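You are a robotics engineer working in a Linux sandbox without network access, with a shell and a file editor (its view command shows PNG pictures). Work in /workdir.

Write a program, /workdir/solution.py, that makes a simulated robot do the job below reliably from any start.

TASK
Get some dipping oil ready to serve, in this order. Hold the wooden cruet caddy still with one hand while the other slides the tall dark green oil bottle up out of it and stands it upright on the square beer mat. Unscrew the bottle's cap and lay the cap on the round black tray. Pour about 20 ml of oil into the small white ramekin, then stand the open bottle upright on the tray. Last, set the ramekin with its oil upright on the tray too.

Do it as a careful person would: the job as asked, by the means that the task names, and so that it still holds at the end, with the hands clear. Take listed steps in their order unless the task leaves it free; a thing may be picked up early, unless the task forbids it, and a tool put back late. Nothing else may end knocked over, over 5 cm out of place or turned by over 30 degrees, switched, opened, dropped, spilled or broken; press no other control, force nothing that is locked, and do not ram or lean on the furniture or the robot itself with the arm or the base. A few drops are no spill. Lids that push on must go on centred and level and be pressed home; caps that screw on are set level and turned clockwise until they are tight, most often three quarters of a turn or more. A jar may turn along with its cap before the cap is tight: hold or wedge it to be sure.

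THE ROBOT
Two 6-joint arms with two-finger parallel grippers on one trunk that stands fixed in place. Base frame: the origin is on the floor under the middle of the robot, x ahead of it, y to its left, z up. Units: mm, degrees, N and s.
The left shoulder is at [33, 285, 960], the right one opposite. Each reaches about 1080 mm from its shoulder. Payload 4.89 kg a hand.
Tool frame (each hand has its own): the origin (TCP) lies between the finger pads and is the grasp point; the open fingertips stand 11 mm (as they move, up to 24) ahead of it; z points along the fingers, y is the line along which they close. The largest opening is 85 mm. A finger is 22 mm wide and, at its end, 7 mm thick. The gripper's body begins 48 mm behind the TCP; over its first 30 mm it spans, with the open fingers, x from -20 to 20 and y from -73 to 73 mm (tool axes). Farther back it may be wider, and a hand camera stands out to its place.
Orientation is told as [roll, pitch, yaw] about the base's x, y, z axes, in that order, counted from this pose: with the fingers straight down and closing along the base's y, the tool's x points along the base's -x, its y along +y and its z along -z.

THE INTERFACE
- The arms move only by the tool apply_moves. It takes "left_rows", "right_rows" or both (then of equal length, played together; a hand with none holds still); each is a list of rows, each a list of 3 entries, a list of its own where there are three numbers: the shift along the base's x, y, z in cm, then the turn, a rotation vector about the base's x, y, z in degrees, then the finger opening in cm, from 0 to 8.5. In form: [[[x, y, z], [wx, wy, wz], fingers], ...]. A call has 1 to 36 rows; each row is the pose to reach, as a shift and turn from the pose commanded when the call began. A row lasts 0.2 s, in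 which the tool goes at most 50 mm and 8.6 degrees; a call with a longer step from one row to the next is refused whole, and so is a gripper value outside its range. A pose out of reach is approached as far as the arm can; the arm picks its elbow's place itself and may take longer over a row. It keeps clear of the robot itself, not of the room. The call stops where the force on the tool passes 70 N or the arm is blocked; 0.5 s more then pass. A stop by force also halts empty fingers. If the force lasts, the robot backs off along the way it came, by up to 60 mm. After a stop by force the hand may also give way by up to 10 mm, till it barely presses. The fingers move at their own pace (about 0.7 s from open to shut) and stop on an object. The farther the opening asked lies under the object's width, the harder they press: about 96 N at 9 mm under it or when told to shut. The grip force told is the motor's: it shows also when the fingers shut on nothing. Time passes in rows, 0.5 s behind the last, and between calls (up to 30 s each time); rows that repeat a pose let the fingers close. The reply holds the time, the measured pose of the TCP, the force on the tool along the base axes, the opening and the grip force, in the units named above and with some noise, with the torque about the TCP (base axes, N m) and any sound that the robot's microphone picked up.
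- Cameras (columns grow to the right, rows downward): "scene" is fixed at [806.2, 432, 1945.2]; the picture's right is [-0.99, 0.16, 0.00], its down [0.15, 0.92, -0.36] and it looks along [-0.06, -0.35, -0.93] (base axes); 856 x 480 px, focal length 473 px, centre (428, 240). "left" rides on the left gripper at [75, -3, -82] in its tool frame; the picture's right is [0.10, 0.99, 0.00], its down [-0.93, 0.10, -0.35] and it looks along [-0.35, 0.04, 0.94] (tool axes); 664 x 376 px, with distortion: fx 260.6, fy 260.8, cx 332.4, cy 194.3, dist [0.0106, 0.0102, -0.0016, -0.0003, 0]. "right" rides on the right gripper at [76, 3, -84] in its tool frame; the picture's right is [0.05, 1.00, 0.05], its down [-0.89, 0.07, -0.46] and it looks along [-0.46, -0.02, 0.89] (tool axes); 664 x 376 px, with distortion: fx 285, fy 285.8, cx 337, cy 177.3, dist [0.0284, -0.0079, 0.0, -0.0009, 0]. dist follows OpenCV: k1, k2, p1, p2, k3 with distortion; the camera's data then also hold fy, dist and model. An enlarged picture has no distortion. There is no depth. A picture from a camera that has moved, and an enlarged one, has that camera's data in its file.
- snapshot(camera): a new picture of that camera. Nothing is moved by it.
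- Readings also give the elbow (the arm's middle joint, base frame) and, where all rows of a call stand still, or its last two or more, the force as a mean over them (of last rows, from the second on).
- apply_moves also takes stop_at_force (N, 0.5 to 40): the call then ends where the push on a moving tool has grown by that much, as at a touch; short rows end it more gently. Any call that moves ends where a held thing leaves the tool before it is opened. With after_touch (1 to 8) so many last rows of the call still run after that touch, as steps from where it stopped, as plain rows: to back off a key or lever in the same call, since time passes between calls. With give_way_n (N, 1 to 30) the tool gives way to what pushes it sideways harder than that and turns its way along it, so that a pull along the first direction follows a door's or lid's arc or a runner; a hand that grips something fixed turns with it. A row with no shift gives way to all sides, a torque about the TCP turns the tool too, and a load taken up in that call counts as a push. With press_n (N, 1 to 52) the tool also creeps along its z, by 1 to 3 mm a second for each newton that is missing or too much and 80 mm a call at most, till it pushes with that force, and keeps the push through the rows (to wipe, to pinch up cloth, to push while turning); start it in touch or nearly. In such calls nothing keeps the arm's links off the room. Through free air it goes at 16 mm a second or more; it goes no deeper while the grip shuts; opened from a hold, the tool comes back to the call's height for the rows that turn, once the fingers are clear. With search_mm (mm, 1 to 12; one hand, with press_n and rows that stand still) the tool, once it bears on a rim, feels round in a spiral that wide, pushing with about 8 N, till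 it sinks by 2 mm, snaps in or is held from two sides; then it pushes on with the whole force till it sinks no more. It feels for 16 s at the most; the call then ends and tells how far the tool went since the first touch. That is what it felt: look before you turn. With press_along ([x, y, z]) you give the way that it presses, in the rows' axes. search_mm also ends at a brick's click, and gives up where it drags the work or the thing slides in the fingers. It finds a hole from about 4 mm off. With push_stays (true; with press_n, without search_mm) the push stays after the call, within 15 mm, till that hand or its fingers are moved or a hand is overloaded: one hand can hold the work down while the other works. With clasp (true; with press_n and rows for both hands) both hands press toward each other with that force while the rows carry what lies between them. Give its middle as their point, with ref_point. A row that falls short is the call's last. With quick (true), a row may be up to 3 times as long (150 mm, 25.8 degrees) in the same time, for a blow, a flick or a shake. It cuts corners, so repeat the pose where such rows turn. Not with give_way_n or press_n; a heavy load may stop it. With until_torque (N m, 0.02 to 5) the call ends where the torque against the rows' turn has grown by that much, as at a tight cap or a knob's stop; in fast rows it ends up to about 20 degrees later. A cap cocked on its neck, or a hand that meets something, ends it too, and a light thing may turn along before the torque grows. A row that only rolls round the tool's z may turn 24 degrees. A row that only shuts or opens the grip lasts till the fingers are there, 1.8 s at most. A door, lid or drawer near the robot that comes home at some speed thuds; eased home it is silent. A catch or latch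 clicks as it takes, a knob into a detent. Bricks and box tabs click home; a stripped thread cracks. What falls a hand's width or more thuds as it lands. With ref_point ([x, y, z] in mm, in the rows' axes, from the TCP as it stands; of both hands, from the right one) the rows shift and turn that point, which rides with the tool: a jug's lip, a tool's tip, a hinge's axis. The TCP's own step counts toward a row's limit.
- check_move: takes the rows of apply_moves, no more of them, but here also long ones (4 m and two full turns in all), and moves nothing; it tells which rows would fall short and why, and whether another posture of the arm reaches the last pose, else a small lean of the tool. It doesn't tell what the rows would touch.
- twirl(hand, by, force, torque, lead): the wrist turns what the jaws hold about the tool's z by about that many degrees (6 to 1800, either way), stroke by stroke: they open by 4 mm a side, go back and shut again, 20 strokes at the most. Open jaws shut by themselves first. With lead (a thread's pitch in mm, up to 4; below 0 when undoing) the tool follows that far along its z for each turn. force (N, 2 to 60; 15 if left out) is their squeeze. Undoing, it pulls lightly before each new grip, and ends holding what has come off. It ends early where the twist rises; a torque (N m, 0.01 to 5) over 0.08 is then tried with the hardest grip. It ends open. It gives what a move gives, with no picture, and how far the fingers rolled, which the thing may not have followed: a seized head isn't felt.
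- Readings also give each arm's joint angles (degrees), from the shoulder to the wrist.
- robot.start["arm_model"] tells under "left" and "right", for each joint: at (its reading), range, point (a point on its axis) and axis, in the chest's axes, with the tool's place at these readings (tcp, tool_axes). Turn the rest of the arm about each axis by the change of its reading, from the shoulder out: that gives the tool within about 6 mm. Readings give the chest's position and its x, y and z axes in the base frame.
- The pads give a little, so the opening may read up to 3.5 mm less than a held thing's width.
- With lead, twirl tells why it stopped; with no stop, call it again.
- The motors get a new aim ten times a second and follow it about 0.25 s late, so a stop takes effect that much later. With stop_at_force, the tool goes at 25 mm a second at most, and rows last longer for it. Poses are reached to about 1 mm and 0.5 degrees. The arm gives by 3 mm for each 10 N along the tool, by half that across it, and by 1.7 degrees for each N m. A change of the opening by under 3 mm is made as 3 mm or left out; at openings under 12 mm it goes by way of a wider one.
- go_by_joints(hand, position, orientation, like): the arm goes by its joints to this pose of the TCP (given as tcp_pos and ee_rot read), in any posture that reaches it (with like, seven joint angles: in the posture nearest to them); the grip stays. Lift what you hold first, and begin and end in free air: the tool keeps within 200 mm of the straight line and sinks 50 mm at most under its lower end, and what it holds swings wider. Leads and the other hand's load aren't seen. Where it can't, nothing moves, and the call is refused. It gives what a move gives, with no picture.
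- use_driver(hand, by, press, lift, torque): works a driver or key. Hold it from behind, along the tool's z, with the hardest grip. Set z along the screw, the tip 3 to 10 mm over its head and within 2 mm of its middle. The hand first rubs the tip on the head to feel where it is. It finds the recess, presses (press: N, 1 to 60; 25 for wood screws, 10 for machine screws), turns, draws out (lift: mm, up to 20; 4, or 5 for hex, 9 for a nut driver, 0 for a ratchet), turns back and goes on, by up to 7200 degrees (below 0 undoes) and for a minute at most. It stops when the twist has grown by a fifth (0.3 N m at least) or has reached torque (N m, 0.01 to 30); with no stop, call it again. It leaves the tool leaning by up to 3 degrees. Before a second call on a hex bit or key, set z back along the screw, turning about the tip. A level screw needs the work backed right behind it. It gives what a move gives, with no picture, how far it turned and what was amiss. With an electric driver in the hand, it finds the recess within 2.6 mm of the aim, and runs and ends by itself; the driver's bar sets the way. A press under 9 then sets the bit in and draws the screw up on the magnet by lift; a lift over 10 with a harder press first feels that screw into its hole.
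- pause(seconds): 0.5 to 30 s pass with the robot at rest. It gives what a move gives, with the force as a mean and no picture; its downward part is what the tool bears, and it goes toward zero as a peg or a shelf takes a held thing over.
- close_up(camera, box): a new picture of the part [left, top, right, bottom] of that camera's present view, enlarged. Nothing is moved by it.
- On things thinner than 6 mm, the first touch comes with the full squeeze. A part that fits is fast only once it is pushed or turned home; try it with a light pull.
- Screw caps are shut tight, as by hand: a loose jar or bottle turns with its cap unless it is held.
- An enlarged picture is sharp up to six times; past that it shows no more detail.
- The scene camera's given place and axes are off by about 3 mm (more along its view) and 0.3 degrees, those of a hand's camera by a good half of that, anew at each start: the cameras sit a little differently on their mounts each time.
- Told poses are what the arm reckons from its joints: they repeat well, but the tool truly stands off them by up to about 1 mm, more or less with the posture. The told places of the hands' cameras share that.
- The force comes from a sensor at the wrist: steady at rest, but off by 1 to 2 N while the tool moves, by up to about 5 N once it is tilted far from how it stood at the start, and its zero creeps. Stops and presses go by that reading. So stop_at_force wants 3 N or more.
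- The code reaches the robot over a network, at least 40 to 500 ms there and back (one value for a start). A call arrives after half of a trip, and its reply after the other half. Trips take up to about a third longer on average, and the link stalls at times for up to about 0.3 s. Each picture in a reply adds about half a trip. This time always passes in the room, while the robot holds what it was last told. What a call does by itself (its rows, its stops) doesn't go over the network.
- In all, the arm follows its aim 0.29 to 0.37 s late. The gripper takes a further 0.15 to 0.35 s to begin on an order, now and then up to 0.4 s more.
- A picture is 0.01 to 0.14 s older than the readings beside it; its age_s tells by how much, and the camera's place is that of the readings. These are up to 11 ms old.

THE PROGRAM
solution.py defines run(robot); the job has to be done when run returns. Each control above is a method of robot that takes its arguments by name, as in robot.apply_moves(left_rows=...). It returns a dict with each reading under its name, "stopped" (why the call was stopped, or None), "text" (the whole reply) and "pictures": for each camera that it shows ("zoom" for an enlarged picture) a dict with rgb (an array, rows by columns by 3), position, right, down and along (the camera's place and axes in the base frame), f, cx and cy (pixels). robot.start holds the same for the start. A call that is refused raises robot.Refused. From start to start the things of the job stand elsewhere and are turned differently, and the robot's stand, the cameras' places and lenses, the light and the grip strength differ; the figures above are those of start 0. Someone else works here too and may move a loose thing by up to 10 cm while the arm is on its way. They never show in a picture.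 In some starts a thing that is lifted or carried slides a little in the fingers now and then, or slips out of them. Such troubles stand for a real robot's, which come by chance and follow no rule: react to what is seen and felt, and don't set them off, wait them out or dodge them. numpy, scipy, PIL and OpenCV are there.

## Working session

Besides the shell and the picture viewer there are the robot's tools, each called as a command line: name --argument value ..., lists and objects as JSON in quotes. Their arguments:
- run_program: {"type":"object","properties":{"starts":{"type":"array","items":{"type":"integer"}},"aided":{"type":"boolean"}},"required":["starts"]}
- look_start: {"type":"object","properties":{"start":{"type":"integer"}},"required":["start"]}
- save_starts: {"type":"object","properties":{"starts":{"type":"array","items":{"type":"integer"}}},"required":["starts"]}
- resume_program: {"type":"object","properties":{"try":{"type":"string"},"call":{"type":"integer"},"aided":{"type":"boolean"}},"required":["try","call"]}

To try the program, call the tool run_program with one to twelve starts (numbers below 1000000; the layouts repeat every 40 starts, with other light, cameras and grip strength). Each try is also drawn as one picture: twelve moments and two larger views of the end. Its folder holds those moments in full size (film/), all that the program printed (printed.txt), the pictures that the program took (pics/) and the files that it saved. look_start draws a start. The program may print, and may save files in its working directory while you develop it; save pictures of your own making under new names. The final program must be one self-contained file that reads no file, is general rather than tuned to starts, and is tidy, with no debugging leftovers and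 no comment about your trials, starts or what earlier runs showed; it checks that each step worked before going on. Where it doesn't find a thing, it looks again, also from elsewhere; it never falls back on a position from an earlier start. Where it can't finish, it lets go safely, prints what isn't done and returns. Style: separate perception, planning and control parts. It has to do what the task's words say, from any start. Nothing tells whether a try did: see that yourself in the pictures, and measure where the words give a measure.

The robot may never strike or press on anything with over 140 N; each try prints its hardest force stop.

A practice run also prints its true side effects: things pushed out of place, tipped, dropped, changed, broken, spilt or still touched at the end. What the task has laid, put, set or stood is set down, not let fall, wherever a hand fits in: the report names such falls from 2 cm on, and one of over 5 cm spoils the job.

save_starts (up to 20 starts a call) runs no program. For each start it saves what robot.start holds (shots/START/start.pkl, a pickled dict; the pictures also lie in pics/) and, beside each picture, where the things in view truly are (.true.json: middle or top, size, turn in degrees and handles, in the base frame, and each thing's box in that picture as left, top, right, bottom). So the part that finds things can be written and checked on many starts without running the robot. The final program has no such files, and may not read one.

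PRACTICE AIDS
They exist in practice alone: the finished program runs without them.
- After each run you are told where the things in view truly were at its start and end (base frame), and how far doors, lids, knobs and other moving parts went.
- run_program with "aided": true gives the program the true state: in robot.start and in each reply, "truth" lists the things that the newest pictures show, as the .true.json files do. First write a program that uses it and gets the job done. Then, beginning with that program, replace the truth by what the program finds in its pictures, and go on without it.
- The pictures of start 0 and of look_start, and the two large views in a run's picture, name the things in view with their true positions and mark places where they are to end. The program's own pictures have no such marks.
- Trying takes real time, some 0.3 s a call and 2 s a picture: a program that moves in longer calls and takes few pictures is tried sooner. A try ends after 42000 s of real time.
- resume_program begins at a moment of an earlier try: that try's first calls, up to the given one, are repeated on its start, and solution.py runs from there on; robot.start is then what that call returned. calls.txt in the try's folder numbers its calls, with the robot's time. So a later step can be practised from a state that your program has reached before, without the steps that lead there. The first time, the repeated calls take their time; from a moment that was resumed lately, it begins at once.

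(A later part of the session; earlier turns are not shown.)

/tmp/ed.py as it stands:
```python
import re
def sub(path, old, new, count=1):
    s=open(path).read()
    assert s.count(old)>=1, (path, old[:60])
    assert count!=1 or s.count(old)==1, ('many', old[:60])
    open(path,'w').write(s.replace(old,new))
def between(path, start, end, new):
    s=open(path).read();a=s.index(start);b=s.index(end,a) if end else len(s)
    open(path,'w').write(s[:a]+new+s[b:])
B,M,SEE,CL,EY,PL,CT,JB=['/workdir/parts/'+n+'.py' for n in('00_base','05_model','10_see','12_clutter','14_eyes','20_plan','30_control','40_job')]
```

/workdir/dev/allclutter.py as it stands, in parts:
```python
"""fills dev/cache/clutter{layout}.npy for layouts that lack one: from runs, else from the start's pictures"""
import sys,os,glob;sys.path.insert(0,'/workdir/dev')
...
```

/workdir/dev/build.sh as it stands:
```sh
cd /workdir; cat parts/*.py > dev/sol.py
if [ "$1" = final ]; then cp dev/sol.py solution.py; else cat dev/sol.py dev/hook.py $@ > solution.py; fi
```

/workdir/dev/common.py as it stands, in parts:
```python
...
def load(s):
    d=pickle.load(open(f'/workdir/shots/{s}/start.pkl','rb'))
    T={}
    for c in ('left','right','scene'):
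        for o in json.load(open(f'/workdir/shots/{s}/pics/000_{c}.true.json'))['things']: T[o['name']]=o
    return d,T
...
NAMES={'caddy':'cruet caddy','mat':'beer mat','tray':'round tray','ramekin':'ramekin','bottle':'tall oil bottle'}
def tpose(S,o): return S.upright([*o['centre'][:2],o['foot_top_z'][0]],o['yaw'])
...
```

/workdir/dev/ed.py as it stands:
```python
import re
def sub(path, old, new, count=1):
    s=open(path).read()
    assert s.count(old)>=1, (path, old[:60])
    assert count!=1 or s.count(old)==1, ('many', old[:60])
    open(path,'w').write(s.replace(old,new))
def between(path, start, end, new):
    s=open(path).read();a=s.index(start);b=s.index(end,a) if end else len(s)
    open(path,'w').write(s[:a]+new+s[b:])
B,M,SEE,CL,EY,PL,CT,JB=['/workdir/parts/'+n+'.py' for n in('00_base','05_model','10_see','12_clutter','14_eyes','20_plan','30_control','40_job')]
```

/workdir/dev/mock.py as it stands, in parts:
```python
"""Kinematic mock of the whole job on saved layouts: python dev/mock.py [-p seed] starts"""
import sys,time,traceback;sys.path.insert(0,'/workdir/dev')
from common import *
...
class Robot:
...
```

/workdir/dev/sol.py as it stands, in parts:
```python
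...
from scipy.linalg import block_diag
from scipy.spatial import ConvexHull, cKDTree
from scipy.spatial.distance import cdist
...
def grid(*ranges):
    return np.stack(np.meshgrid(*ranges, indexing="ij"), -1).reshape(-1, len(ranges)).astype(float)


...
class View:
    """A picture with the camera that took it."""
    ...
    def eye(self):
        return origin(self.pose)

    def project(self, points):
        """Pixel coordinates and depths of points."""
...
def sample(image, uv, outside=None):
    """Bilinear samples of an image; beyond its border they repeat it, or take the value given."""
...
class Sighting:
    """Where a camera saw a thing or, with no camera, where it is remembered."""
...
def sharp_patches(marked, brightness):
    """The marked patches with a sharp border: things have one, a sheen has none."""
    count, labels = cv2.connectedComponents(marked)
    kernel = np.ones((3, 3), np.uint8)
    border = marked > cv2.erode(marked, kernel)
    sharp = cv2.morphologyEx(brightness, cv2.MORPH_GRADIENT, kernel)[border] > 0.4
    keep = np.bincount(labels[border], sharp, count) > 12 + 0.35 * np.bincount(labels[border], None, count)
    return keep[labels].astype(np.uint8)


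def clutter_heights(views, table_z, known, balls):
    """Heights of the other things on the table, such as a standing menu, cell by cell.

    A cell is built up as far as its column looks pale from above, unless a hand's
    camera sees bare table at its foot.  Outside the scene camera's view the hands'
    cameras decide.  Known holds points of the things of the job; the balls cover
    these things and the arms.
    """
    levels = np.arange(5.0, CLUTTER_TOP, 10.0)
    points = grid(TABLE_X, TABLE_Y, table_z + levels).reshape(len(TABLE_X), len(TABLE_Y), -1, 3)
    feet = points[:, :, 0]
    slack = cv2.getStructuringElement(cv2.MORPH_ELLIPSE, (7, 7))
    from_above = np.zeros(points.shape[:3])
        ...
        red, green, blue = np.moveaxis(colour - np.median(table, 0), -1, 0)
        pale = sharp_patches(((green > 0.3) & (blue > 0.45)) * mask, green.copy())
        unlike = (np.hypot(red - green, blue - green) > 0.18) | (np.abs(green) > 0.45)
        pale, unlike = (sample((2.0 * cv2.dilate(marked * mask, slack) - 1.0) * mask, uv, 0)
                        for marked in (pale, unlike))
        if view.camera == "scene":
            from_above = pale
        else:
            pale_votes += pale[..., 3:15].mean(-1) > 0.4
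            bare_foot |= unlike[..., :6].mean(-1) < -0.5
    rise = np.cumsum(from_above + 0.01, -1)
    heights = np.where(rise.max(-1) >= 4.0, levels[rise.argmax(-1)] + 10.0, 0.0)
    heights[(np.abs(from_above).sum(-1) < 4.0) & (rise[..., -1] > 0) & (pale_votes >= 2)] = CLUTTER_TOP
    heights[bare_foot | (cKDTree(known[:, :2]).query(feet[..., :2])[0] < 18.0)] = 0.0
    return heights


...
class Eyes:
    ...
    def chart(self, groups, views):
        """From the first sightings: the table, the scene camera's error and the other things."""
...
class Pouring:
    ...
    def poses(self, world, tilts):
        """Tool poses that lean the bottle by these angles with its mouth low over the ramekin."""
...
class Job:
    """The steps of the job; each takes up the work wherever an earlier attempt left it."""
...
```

View /tmp/a.png

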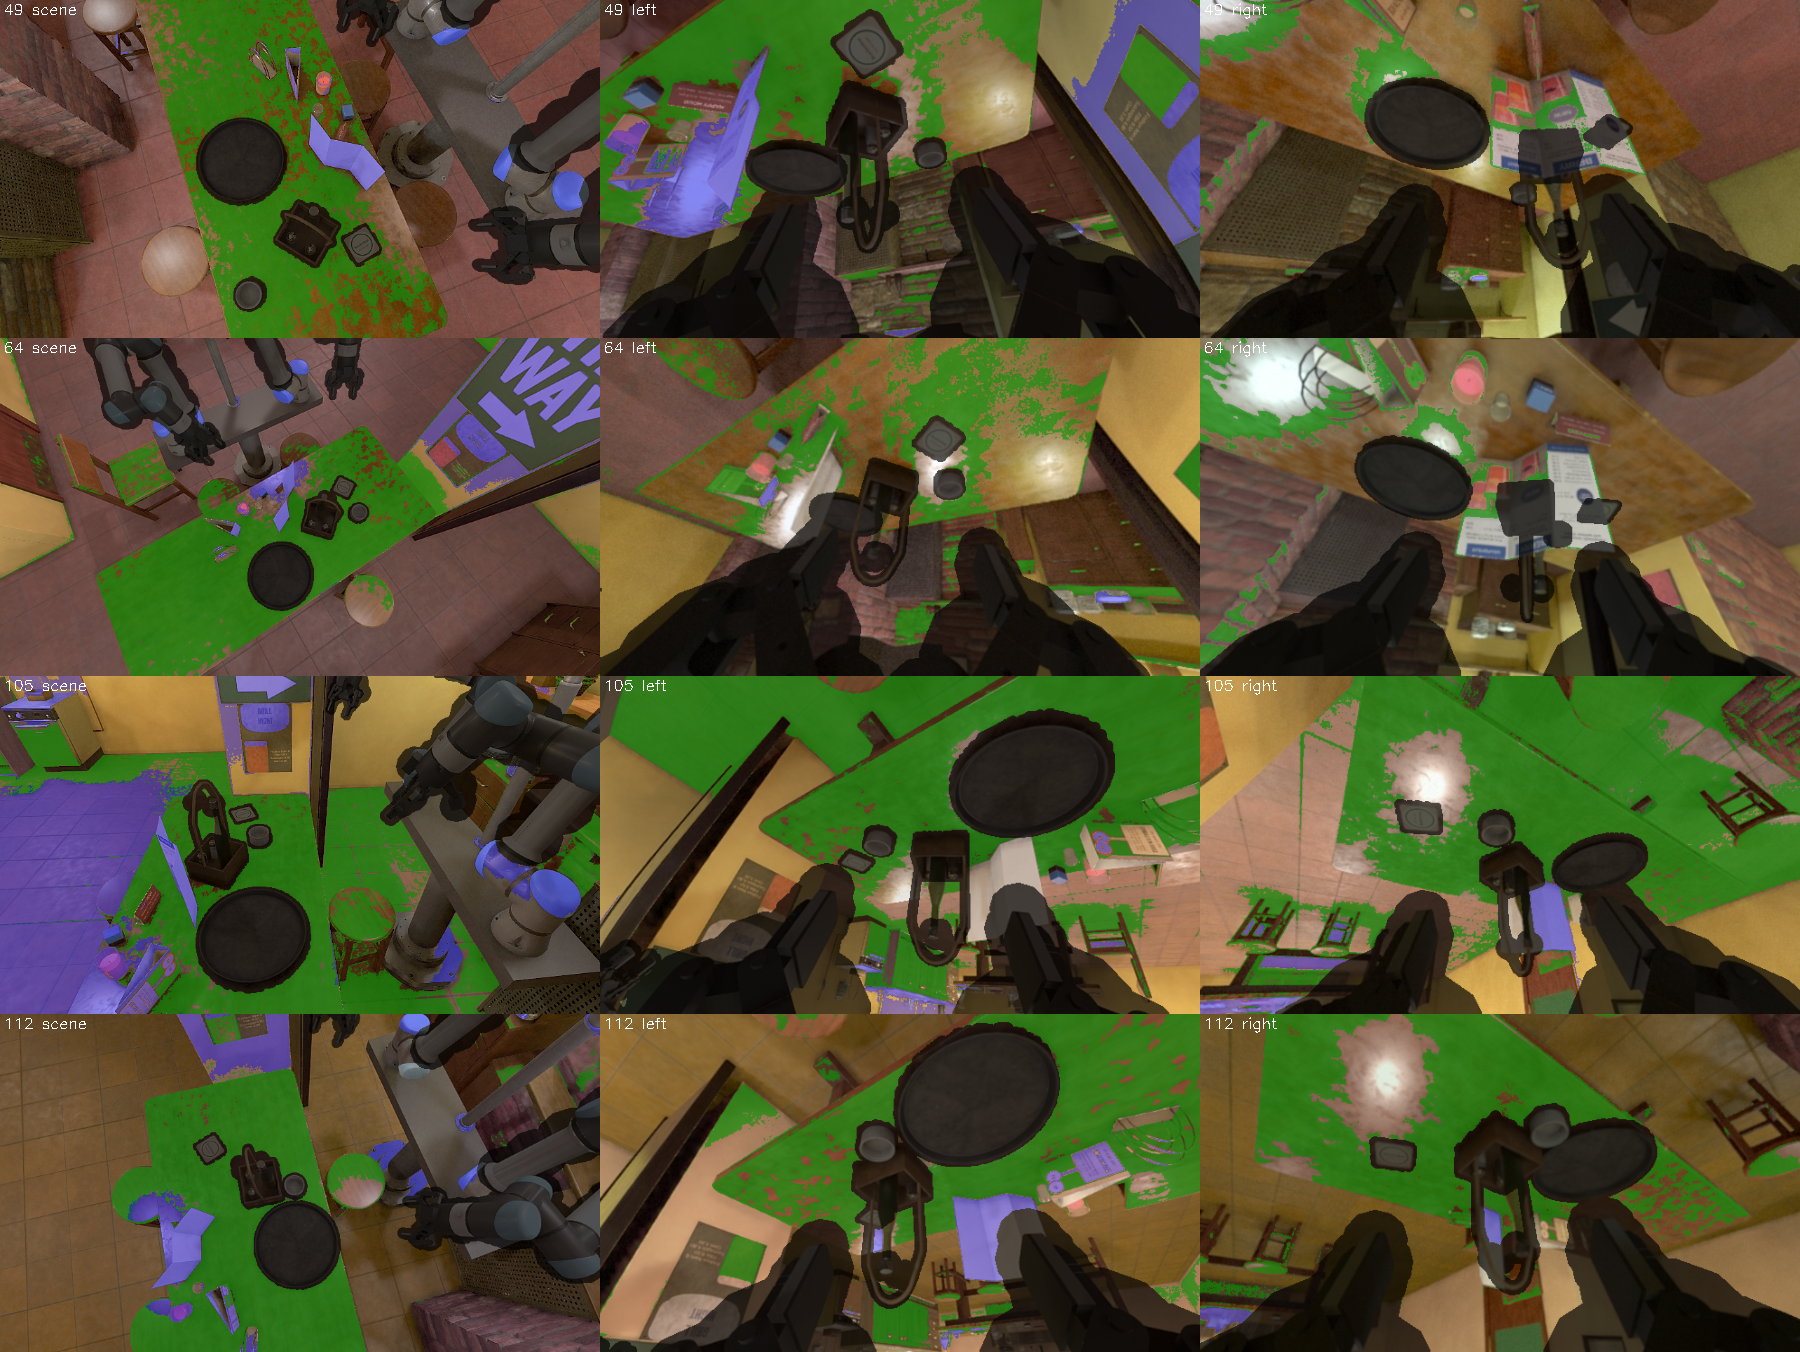

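```bash
cd /workdir && python - <<'E'
import sys;sys.path.insert(0,'dev')
from ed import *
sub(CL,'''            pale_votes += pale[..., 3:15].mean(-1) > 0.4
            bare_foot |= unlike[..., :6].mean(-1) < -0.5
''','''            pale_votes += pale[..., 3:15].mean(-1) > 0.4
        bare_foot |= unlike[..., :6].mean(-1) < -0.5
''')
sub(CL,"""unless a hand's
    camera sees""","""unless some
    camera sees""")
E
sh dev/build.sh; python dev/t12.py 116 49 64 112 105 110 13 44 54
```

```text
(no output)
```

View /tmp/a.png

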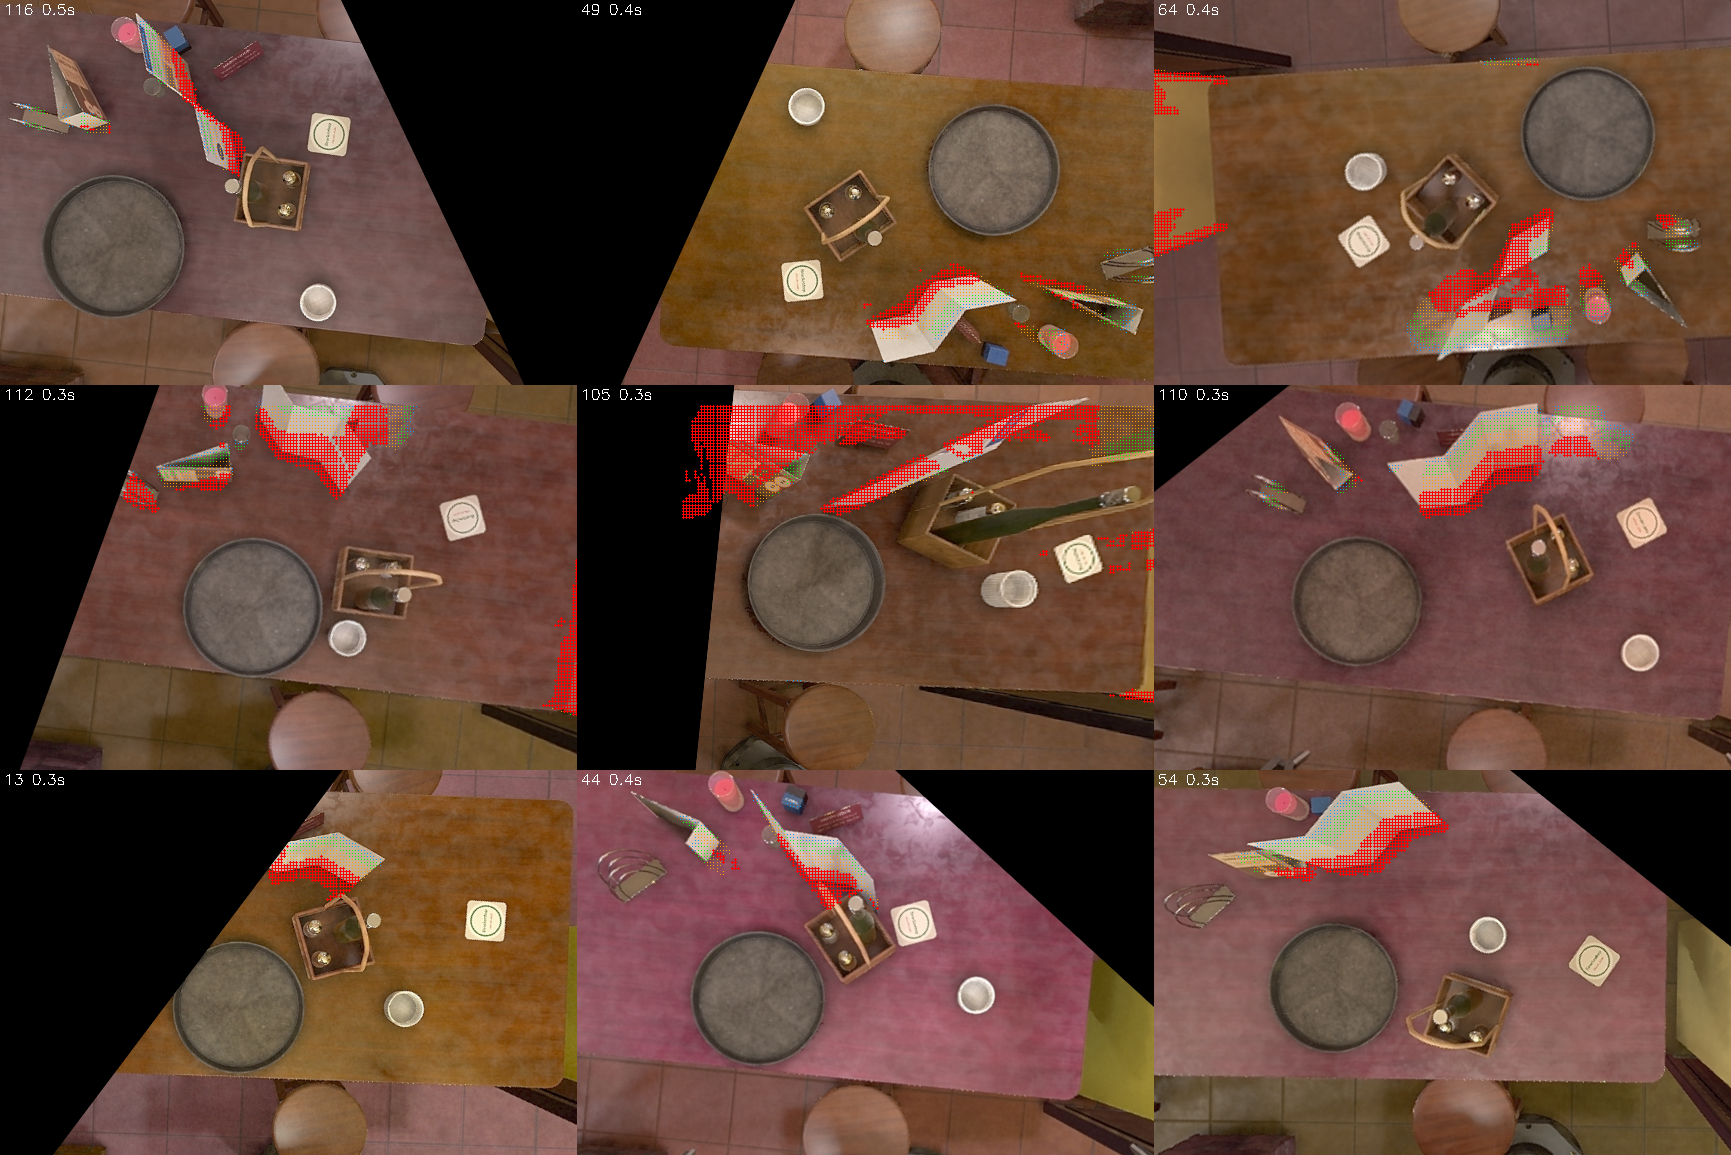

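```bash
cd /workdir && python - <<'E'
import sys;sys.path.insert(0,'dev')
from ed import *
sub(CL,'''            pale_votes += pale[..., 3:15].mean(-1) > 0.4
        bare_foot |= unlike[..., :6].mean(-1) < -0.5
''','''            pale_votes += pale[..., 3:15].mean(-1) > 0.4
            bare_foot |= unlike[..., :6].mean(-1) < -0.5
''')
sub(CL,"""unless some
    camera sees""","""unless a hand's
    camera sees""")
sub(CL,"rise = np.cumsum(from_above + 0.01, -1)","rise = np.cumsum(np.minimum(from_above, 6.0 * from_above) + 0.01, -1)")
sub(CL,"return keep[labels].astype(np.uint8)","return np.uint8(binary_fill_holes(keep[labels]))")
sub(CL,"The marked patches with a sharp border: things","The marked patches with a sharp border, filled in: things")
sub(B,"from scipy.spatial import Conv","from scipy.ndimage import binary_fill_holes\nfrom scipy.spatial import Conv")
E
sh dev/build.sh; python dev/t12.py 116 49 64 112 105 110 13 44 54 0 7 76
```

```text
(no output)
```

View /tmp/a.png

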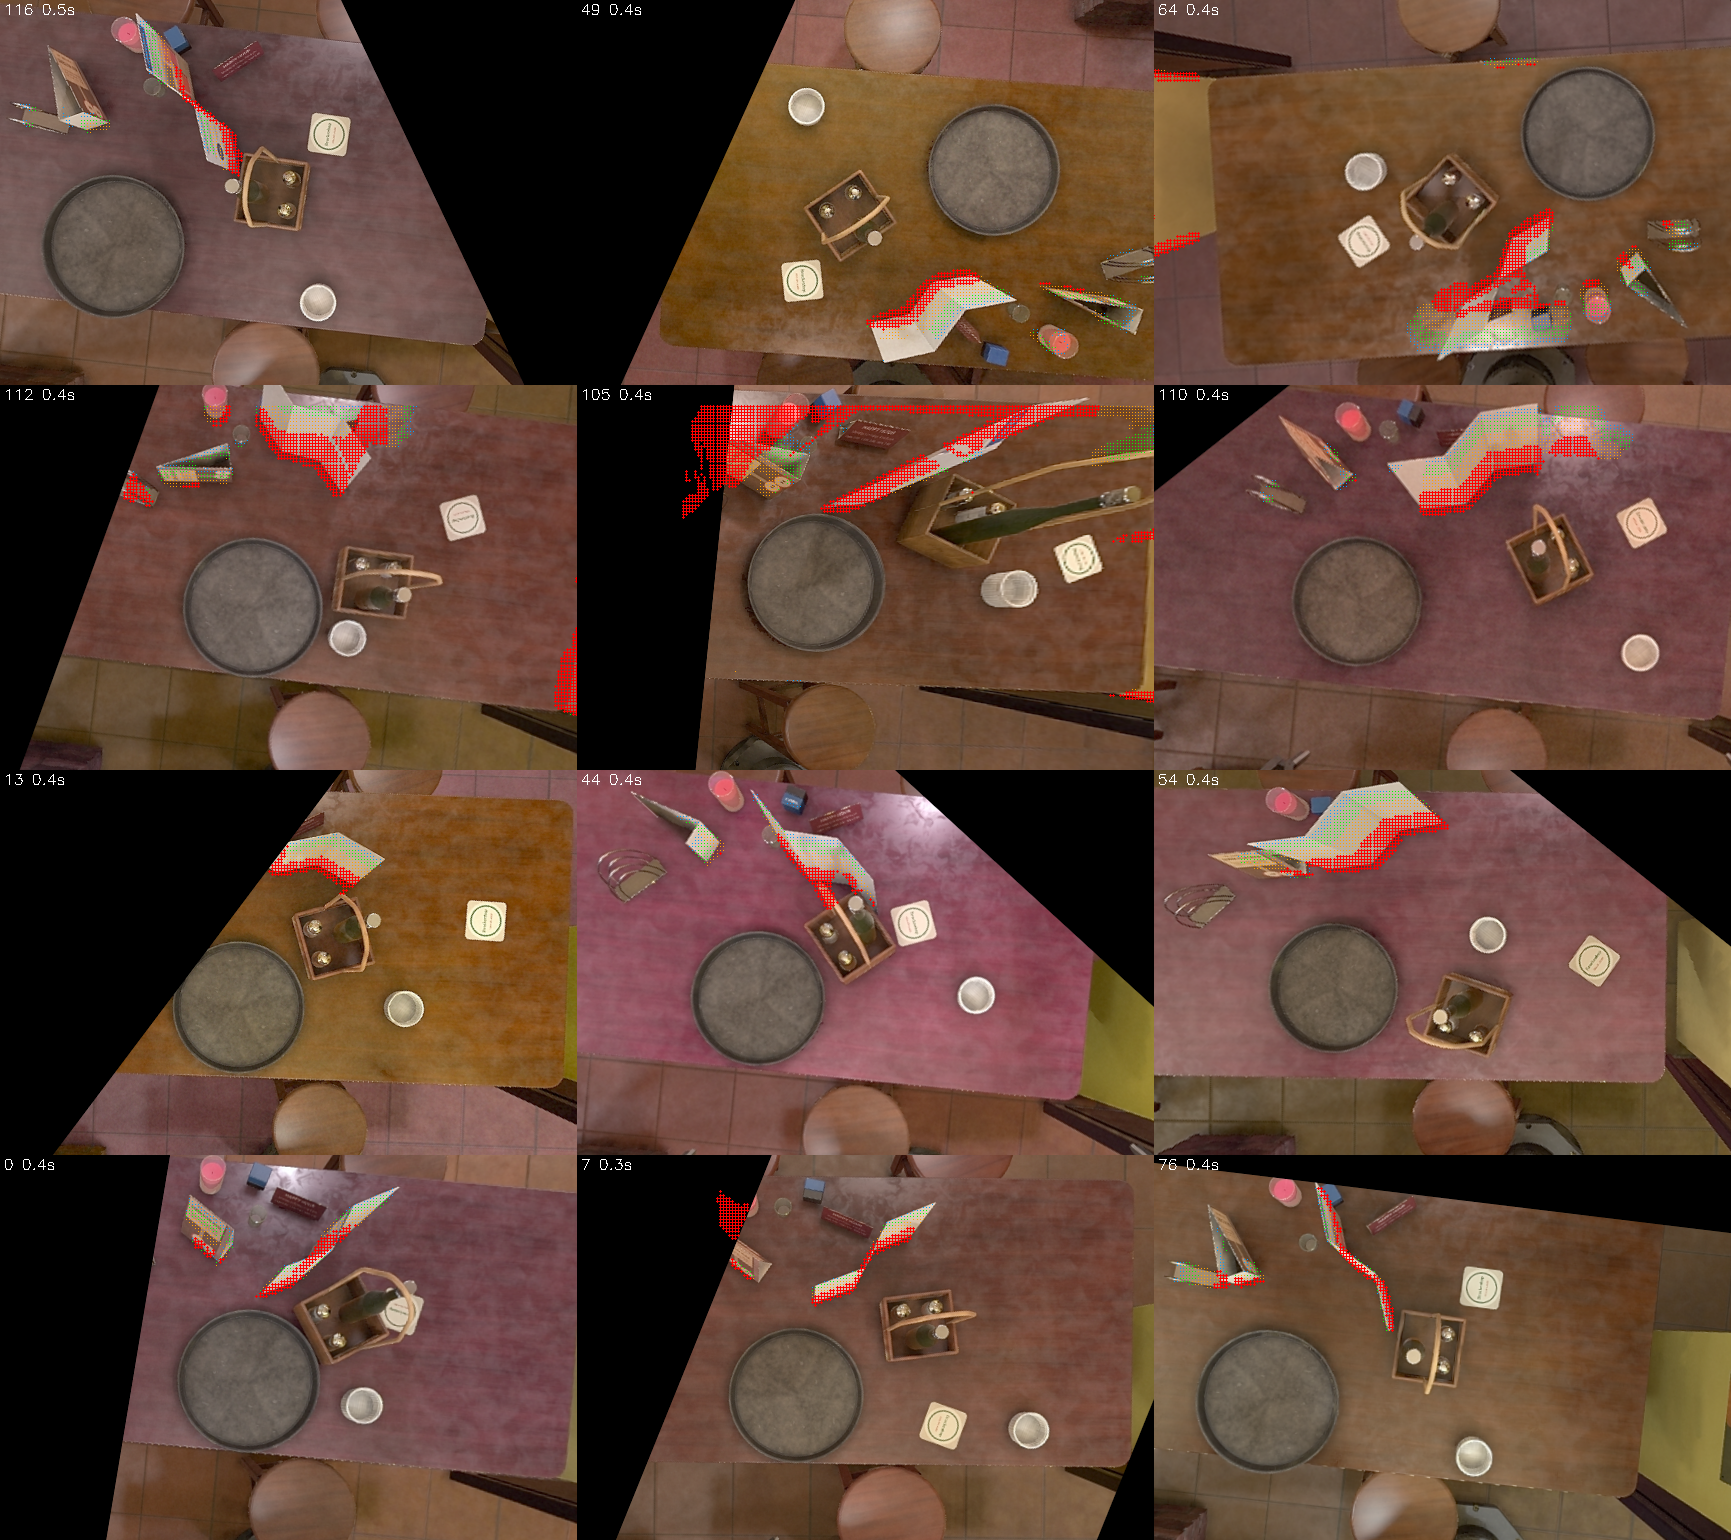

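```bash
cd /workdir && cat > dev/t21.py <<'E'
import sys,os,glob;sys.path.insert(0,'/workdir/dev')
from mock import *
ims=[];res=3.5
for s in sorted(map(int,os.listdir('/workdir/shots'))):
    if s%40 in(9,24): continue
    d,T=load(s);job=S.Job(Robot(d));W=job.world
    W.poses={n:tpose(S,T[NAMES[n]]) for n in NAMES if n!='bottle'};z=W.table_z=W.poses['caddy'][2,3]
    V=[S.View(c,d['pictures'][c]) for c in ('scene',)]
    job.eyes.chart({n:[S.Sighting(p,np.eye(3),camera='left')] for n,p in W.poses.items()},V)
    y=W.middle[1]+500
    X=S.grid(1450-res*np.arange(150),y-res*np.arange(200),[z]).reshape(150,-1,3)
    im=(255*(S.sample(V[0].rgb,V[0].project(X)[0],0)/255)**.7).astype(np.uint8)
    c=W.clutter;c=c[c[:,2]>z+270]
    im[((1450-c[:,0])/res).astype(int).clip(0,149),((y-c[:,1])/res).astype(int).clip(0,199)]=(255,0,0)
    cv2.putText(im,str(s),(3,14),0,.5,(255,255,255));ims.append(im)
while len(ims)%8: ims.append(0*ims[0])
cv2.imwrite('/tmp/a.png',np.vstack([np.hstack(ims[i:i+8]) for i in range(0,len(ims),8)])[...,::-1])
E
python dev/t21.py
```

```text
(no output)
```

View /tmp/a.png

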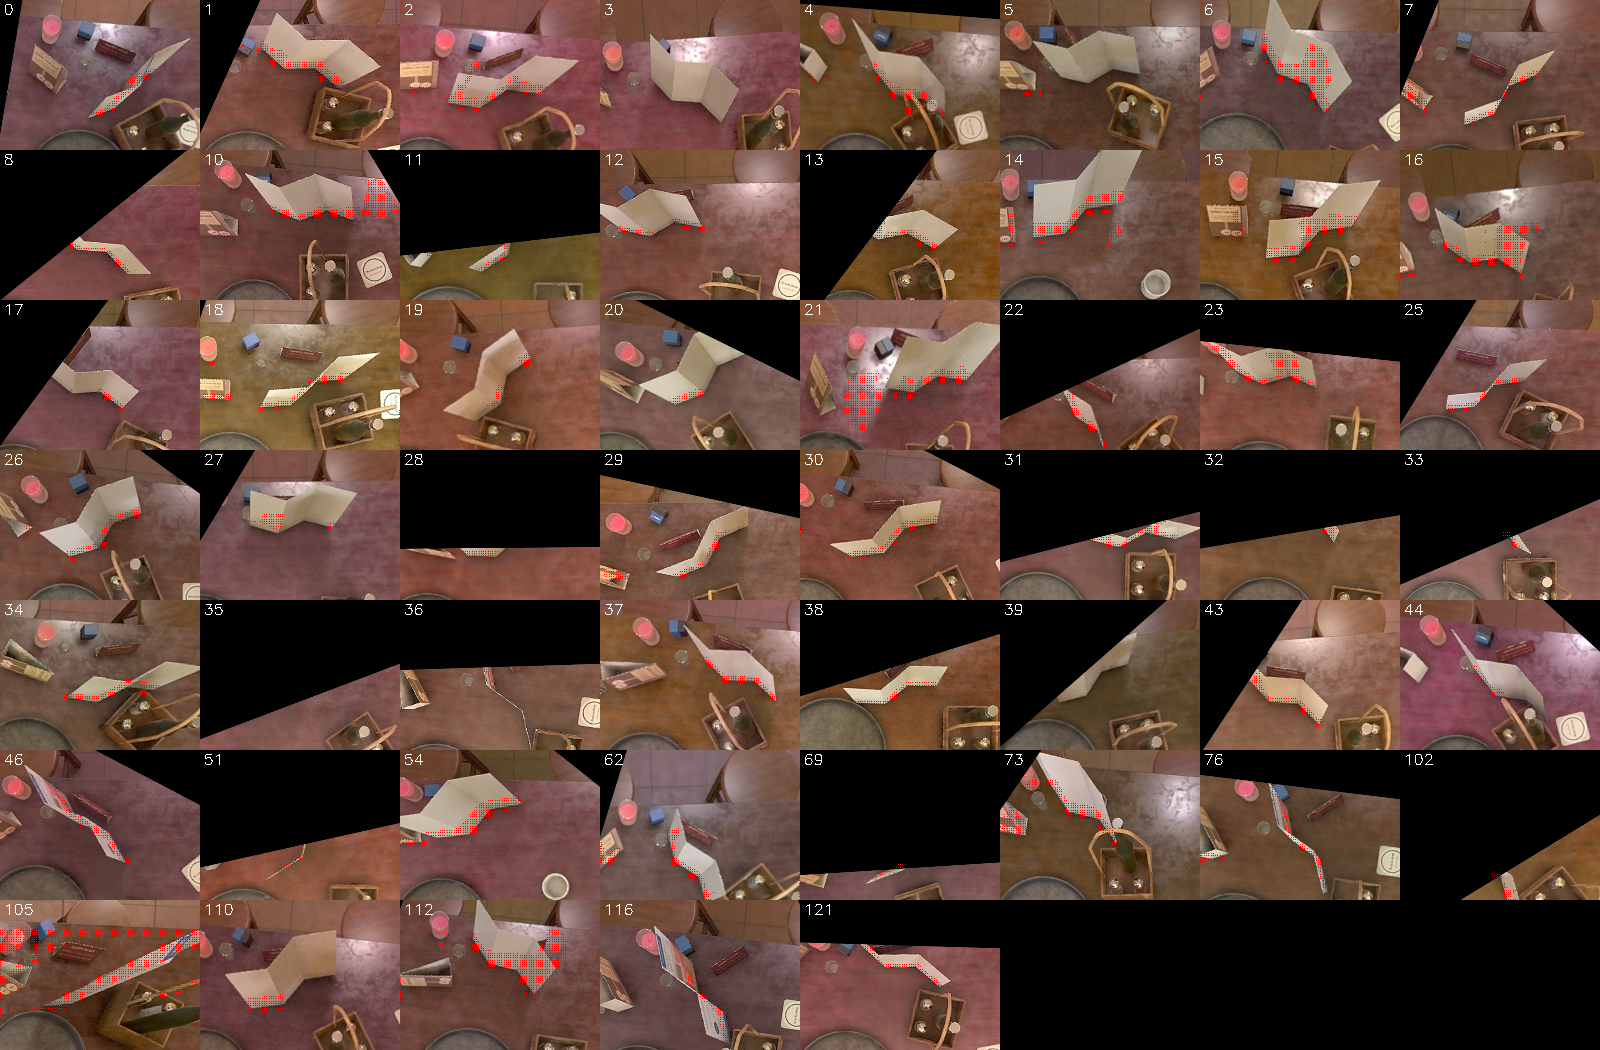

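```bash
cd /workdir && cat > dev/t22.py <<'E'
import sys,os,glob;sys.path.insert(0,'/workdir/dev')
from mock import *
ims=[];res=2.5
sp=S.sharp_patches;K=[]
S.sharp_patches=lambda m,g:(K.append((m,g,sp(m,g))),K[-1][2])[1]
for s in map(int,sys.argv[1:]):
    d,T=load(s);job=S.Job(Robot(d));W=job.world
    W.poses={n:tpose(S,T[NAMES[n]]) for n in NAMES if n!='bottle'};z=W.table_z=W.poses['caddy'][2,3]
    V=[S.View(c,d['pictures'][c]) for c in ('scene',)]
    job.eyes.chart({n:[S.Sighting(p,np.eye(3),camera='left')] for n,p in W.poses.items()},V)
    y=W.middle[1]+500;m,g,k=K[-1]
    X=S.grid(1450-res*np.arange(210),y-res*np.arange(280),[z]).reshape(210,-1,3);uv=V[0].project(X)[0]
    im=(255*(S.sample(V[0].rgb,uv,0)/255)**.7).astype(np.uint8)
    b=np.dstack([S.sample(m,uv,0)*255,S.sample(k,uv,0)*255,0*S.sample(k,uv,0)]).astype(np.uint8)
    gg=np.repeat(np.clip(S.sample(g,uv,0)*255,0,255).astype(np.uint8)[...,None],3,2)
    cv2.putText(im,str(s),(3,14),0,.5,(255,255,255));ims.append(np.hstack([im,gg,b]))
while len(ims)%2: ims.append(0*ims[0])
cv2.imwrite('/tmp/a.png',np.vstack([np.hstack(ims[i:i+2]) for i in range(0,len(ims),2)])[...,::-1])
E
python dev/t22.py 3 5 19 20 27 39 110 36
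```

```text
(no output)
```

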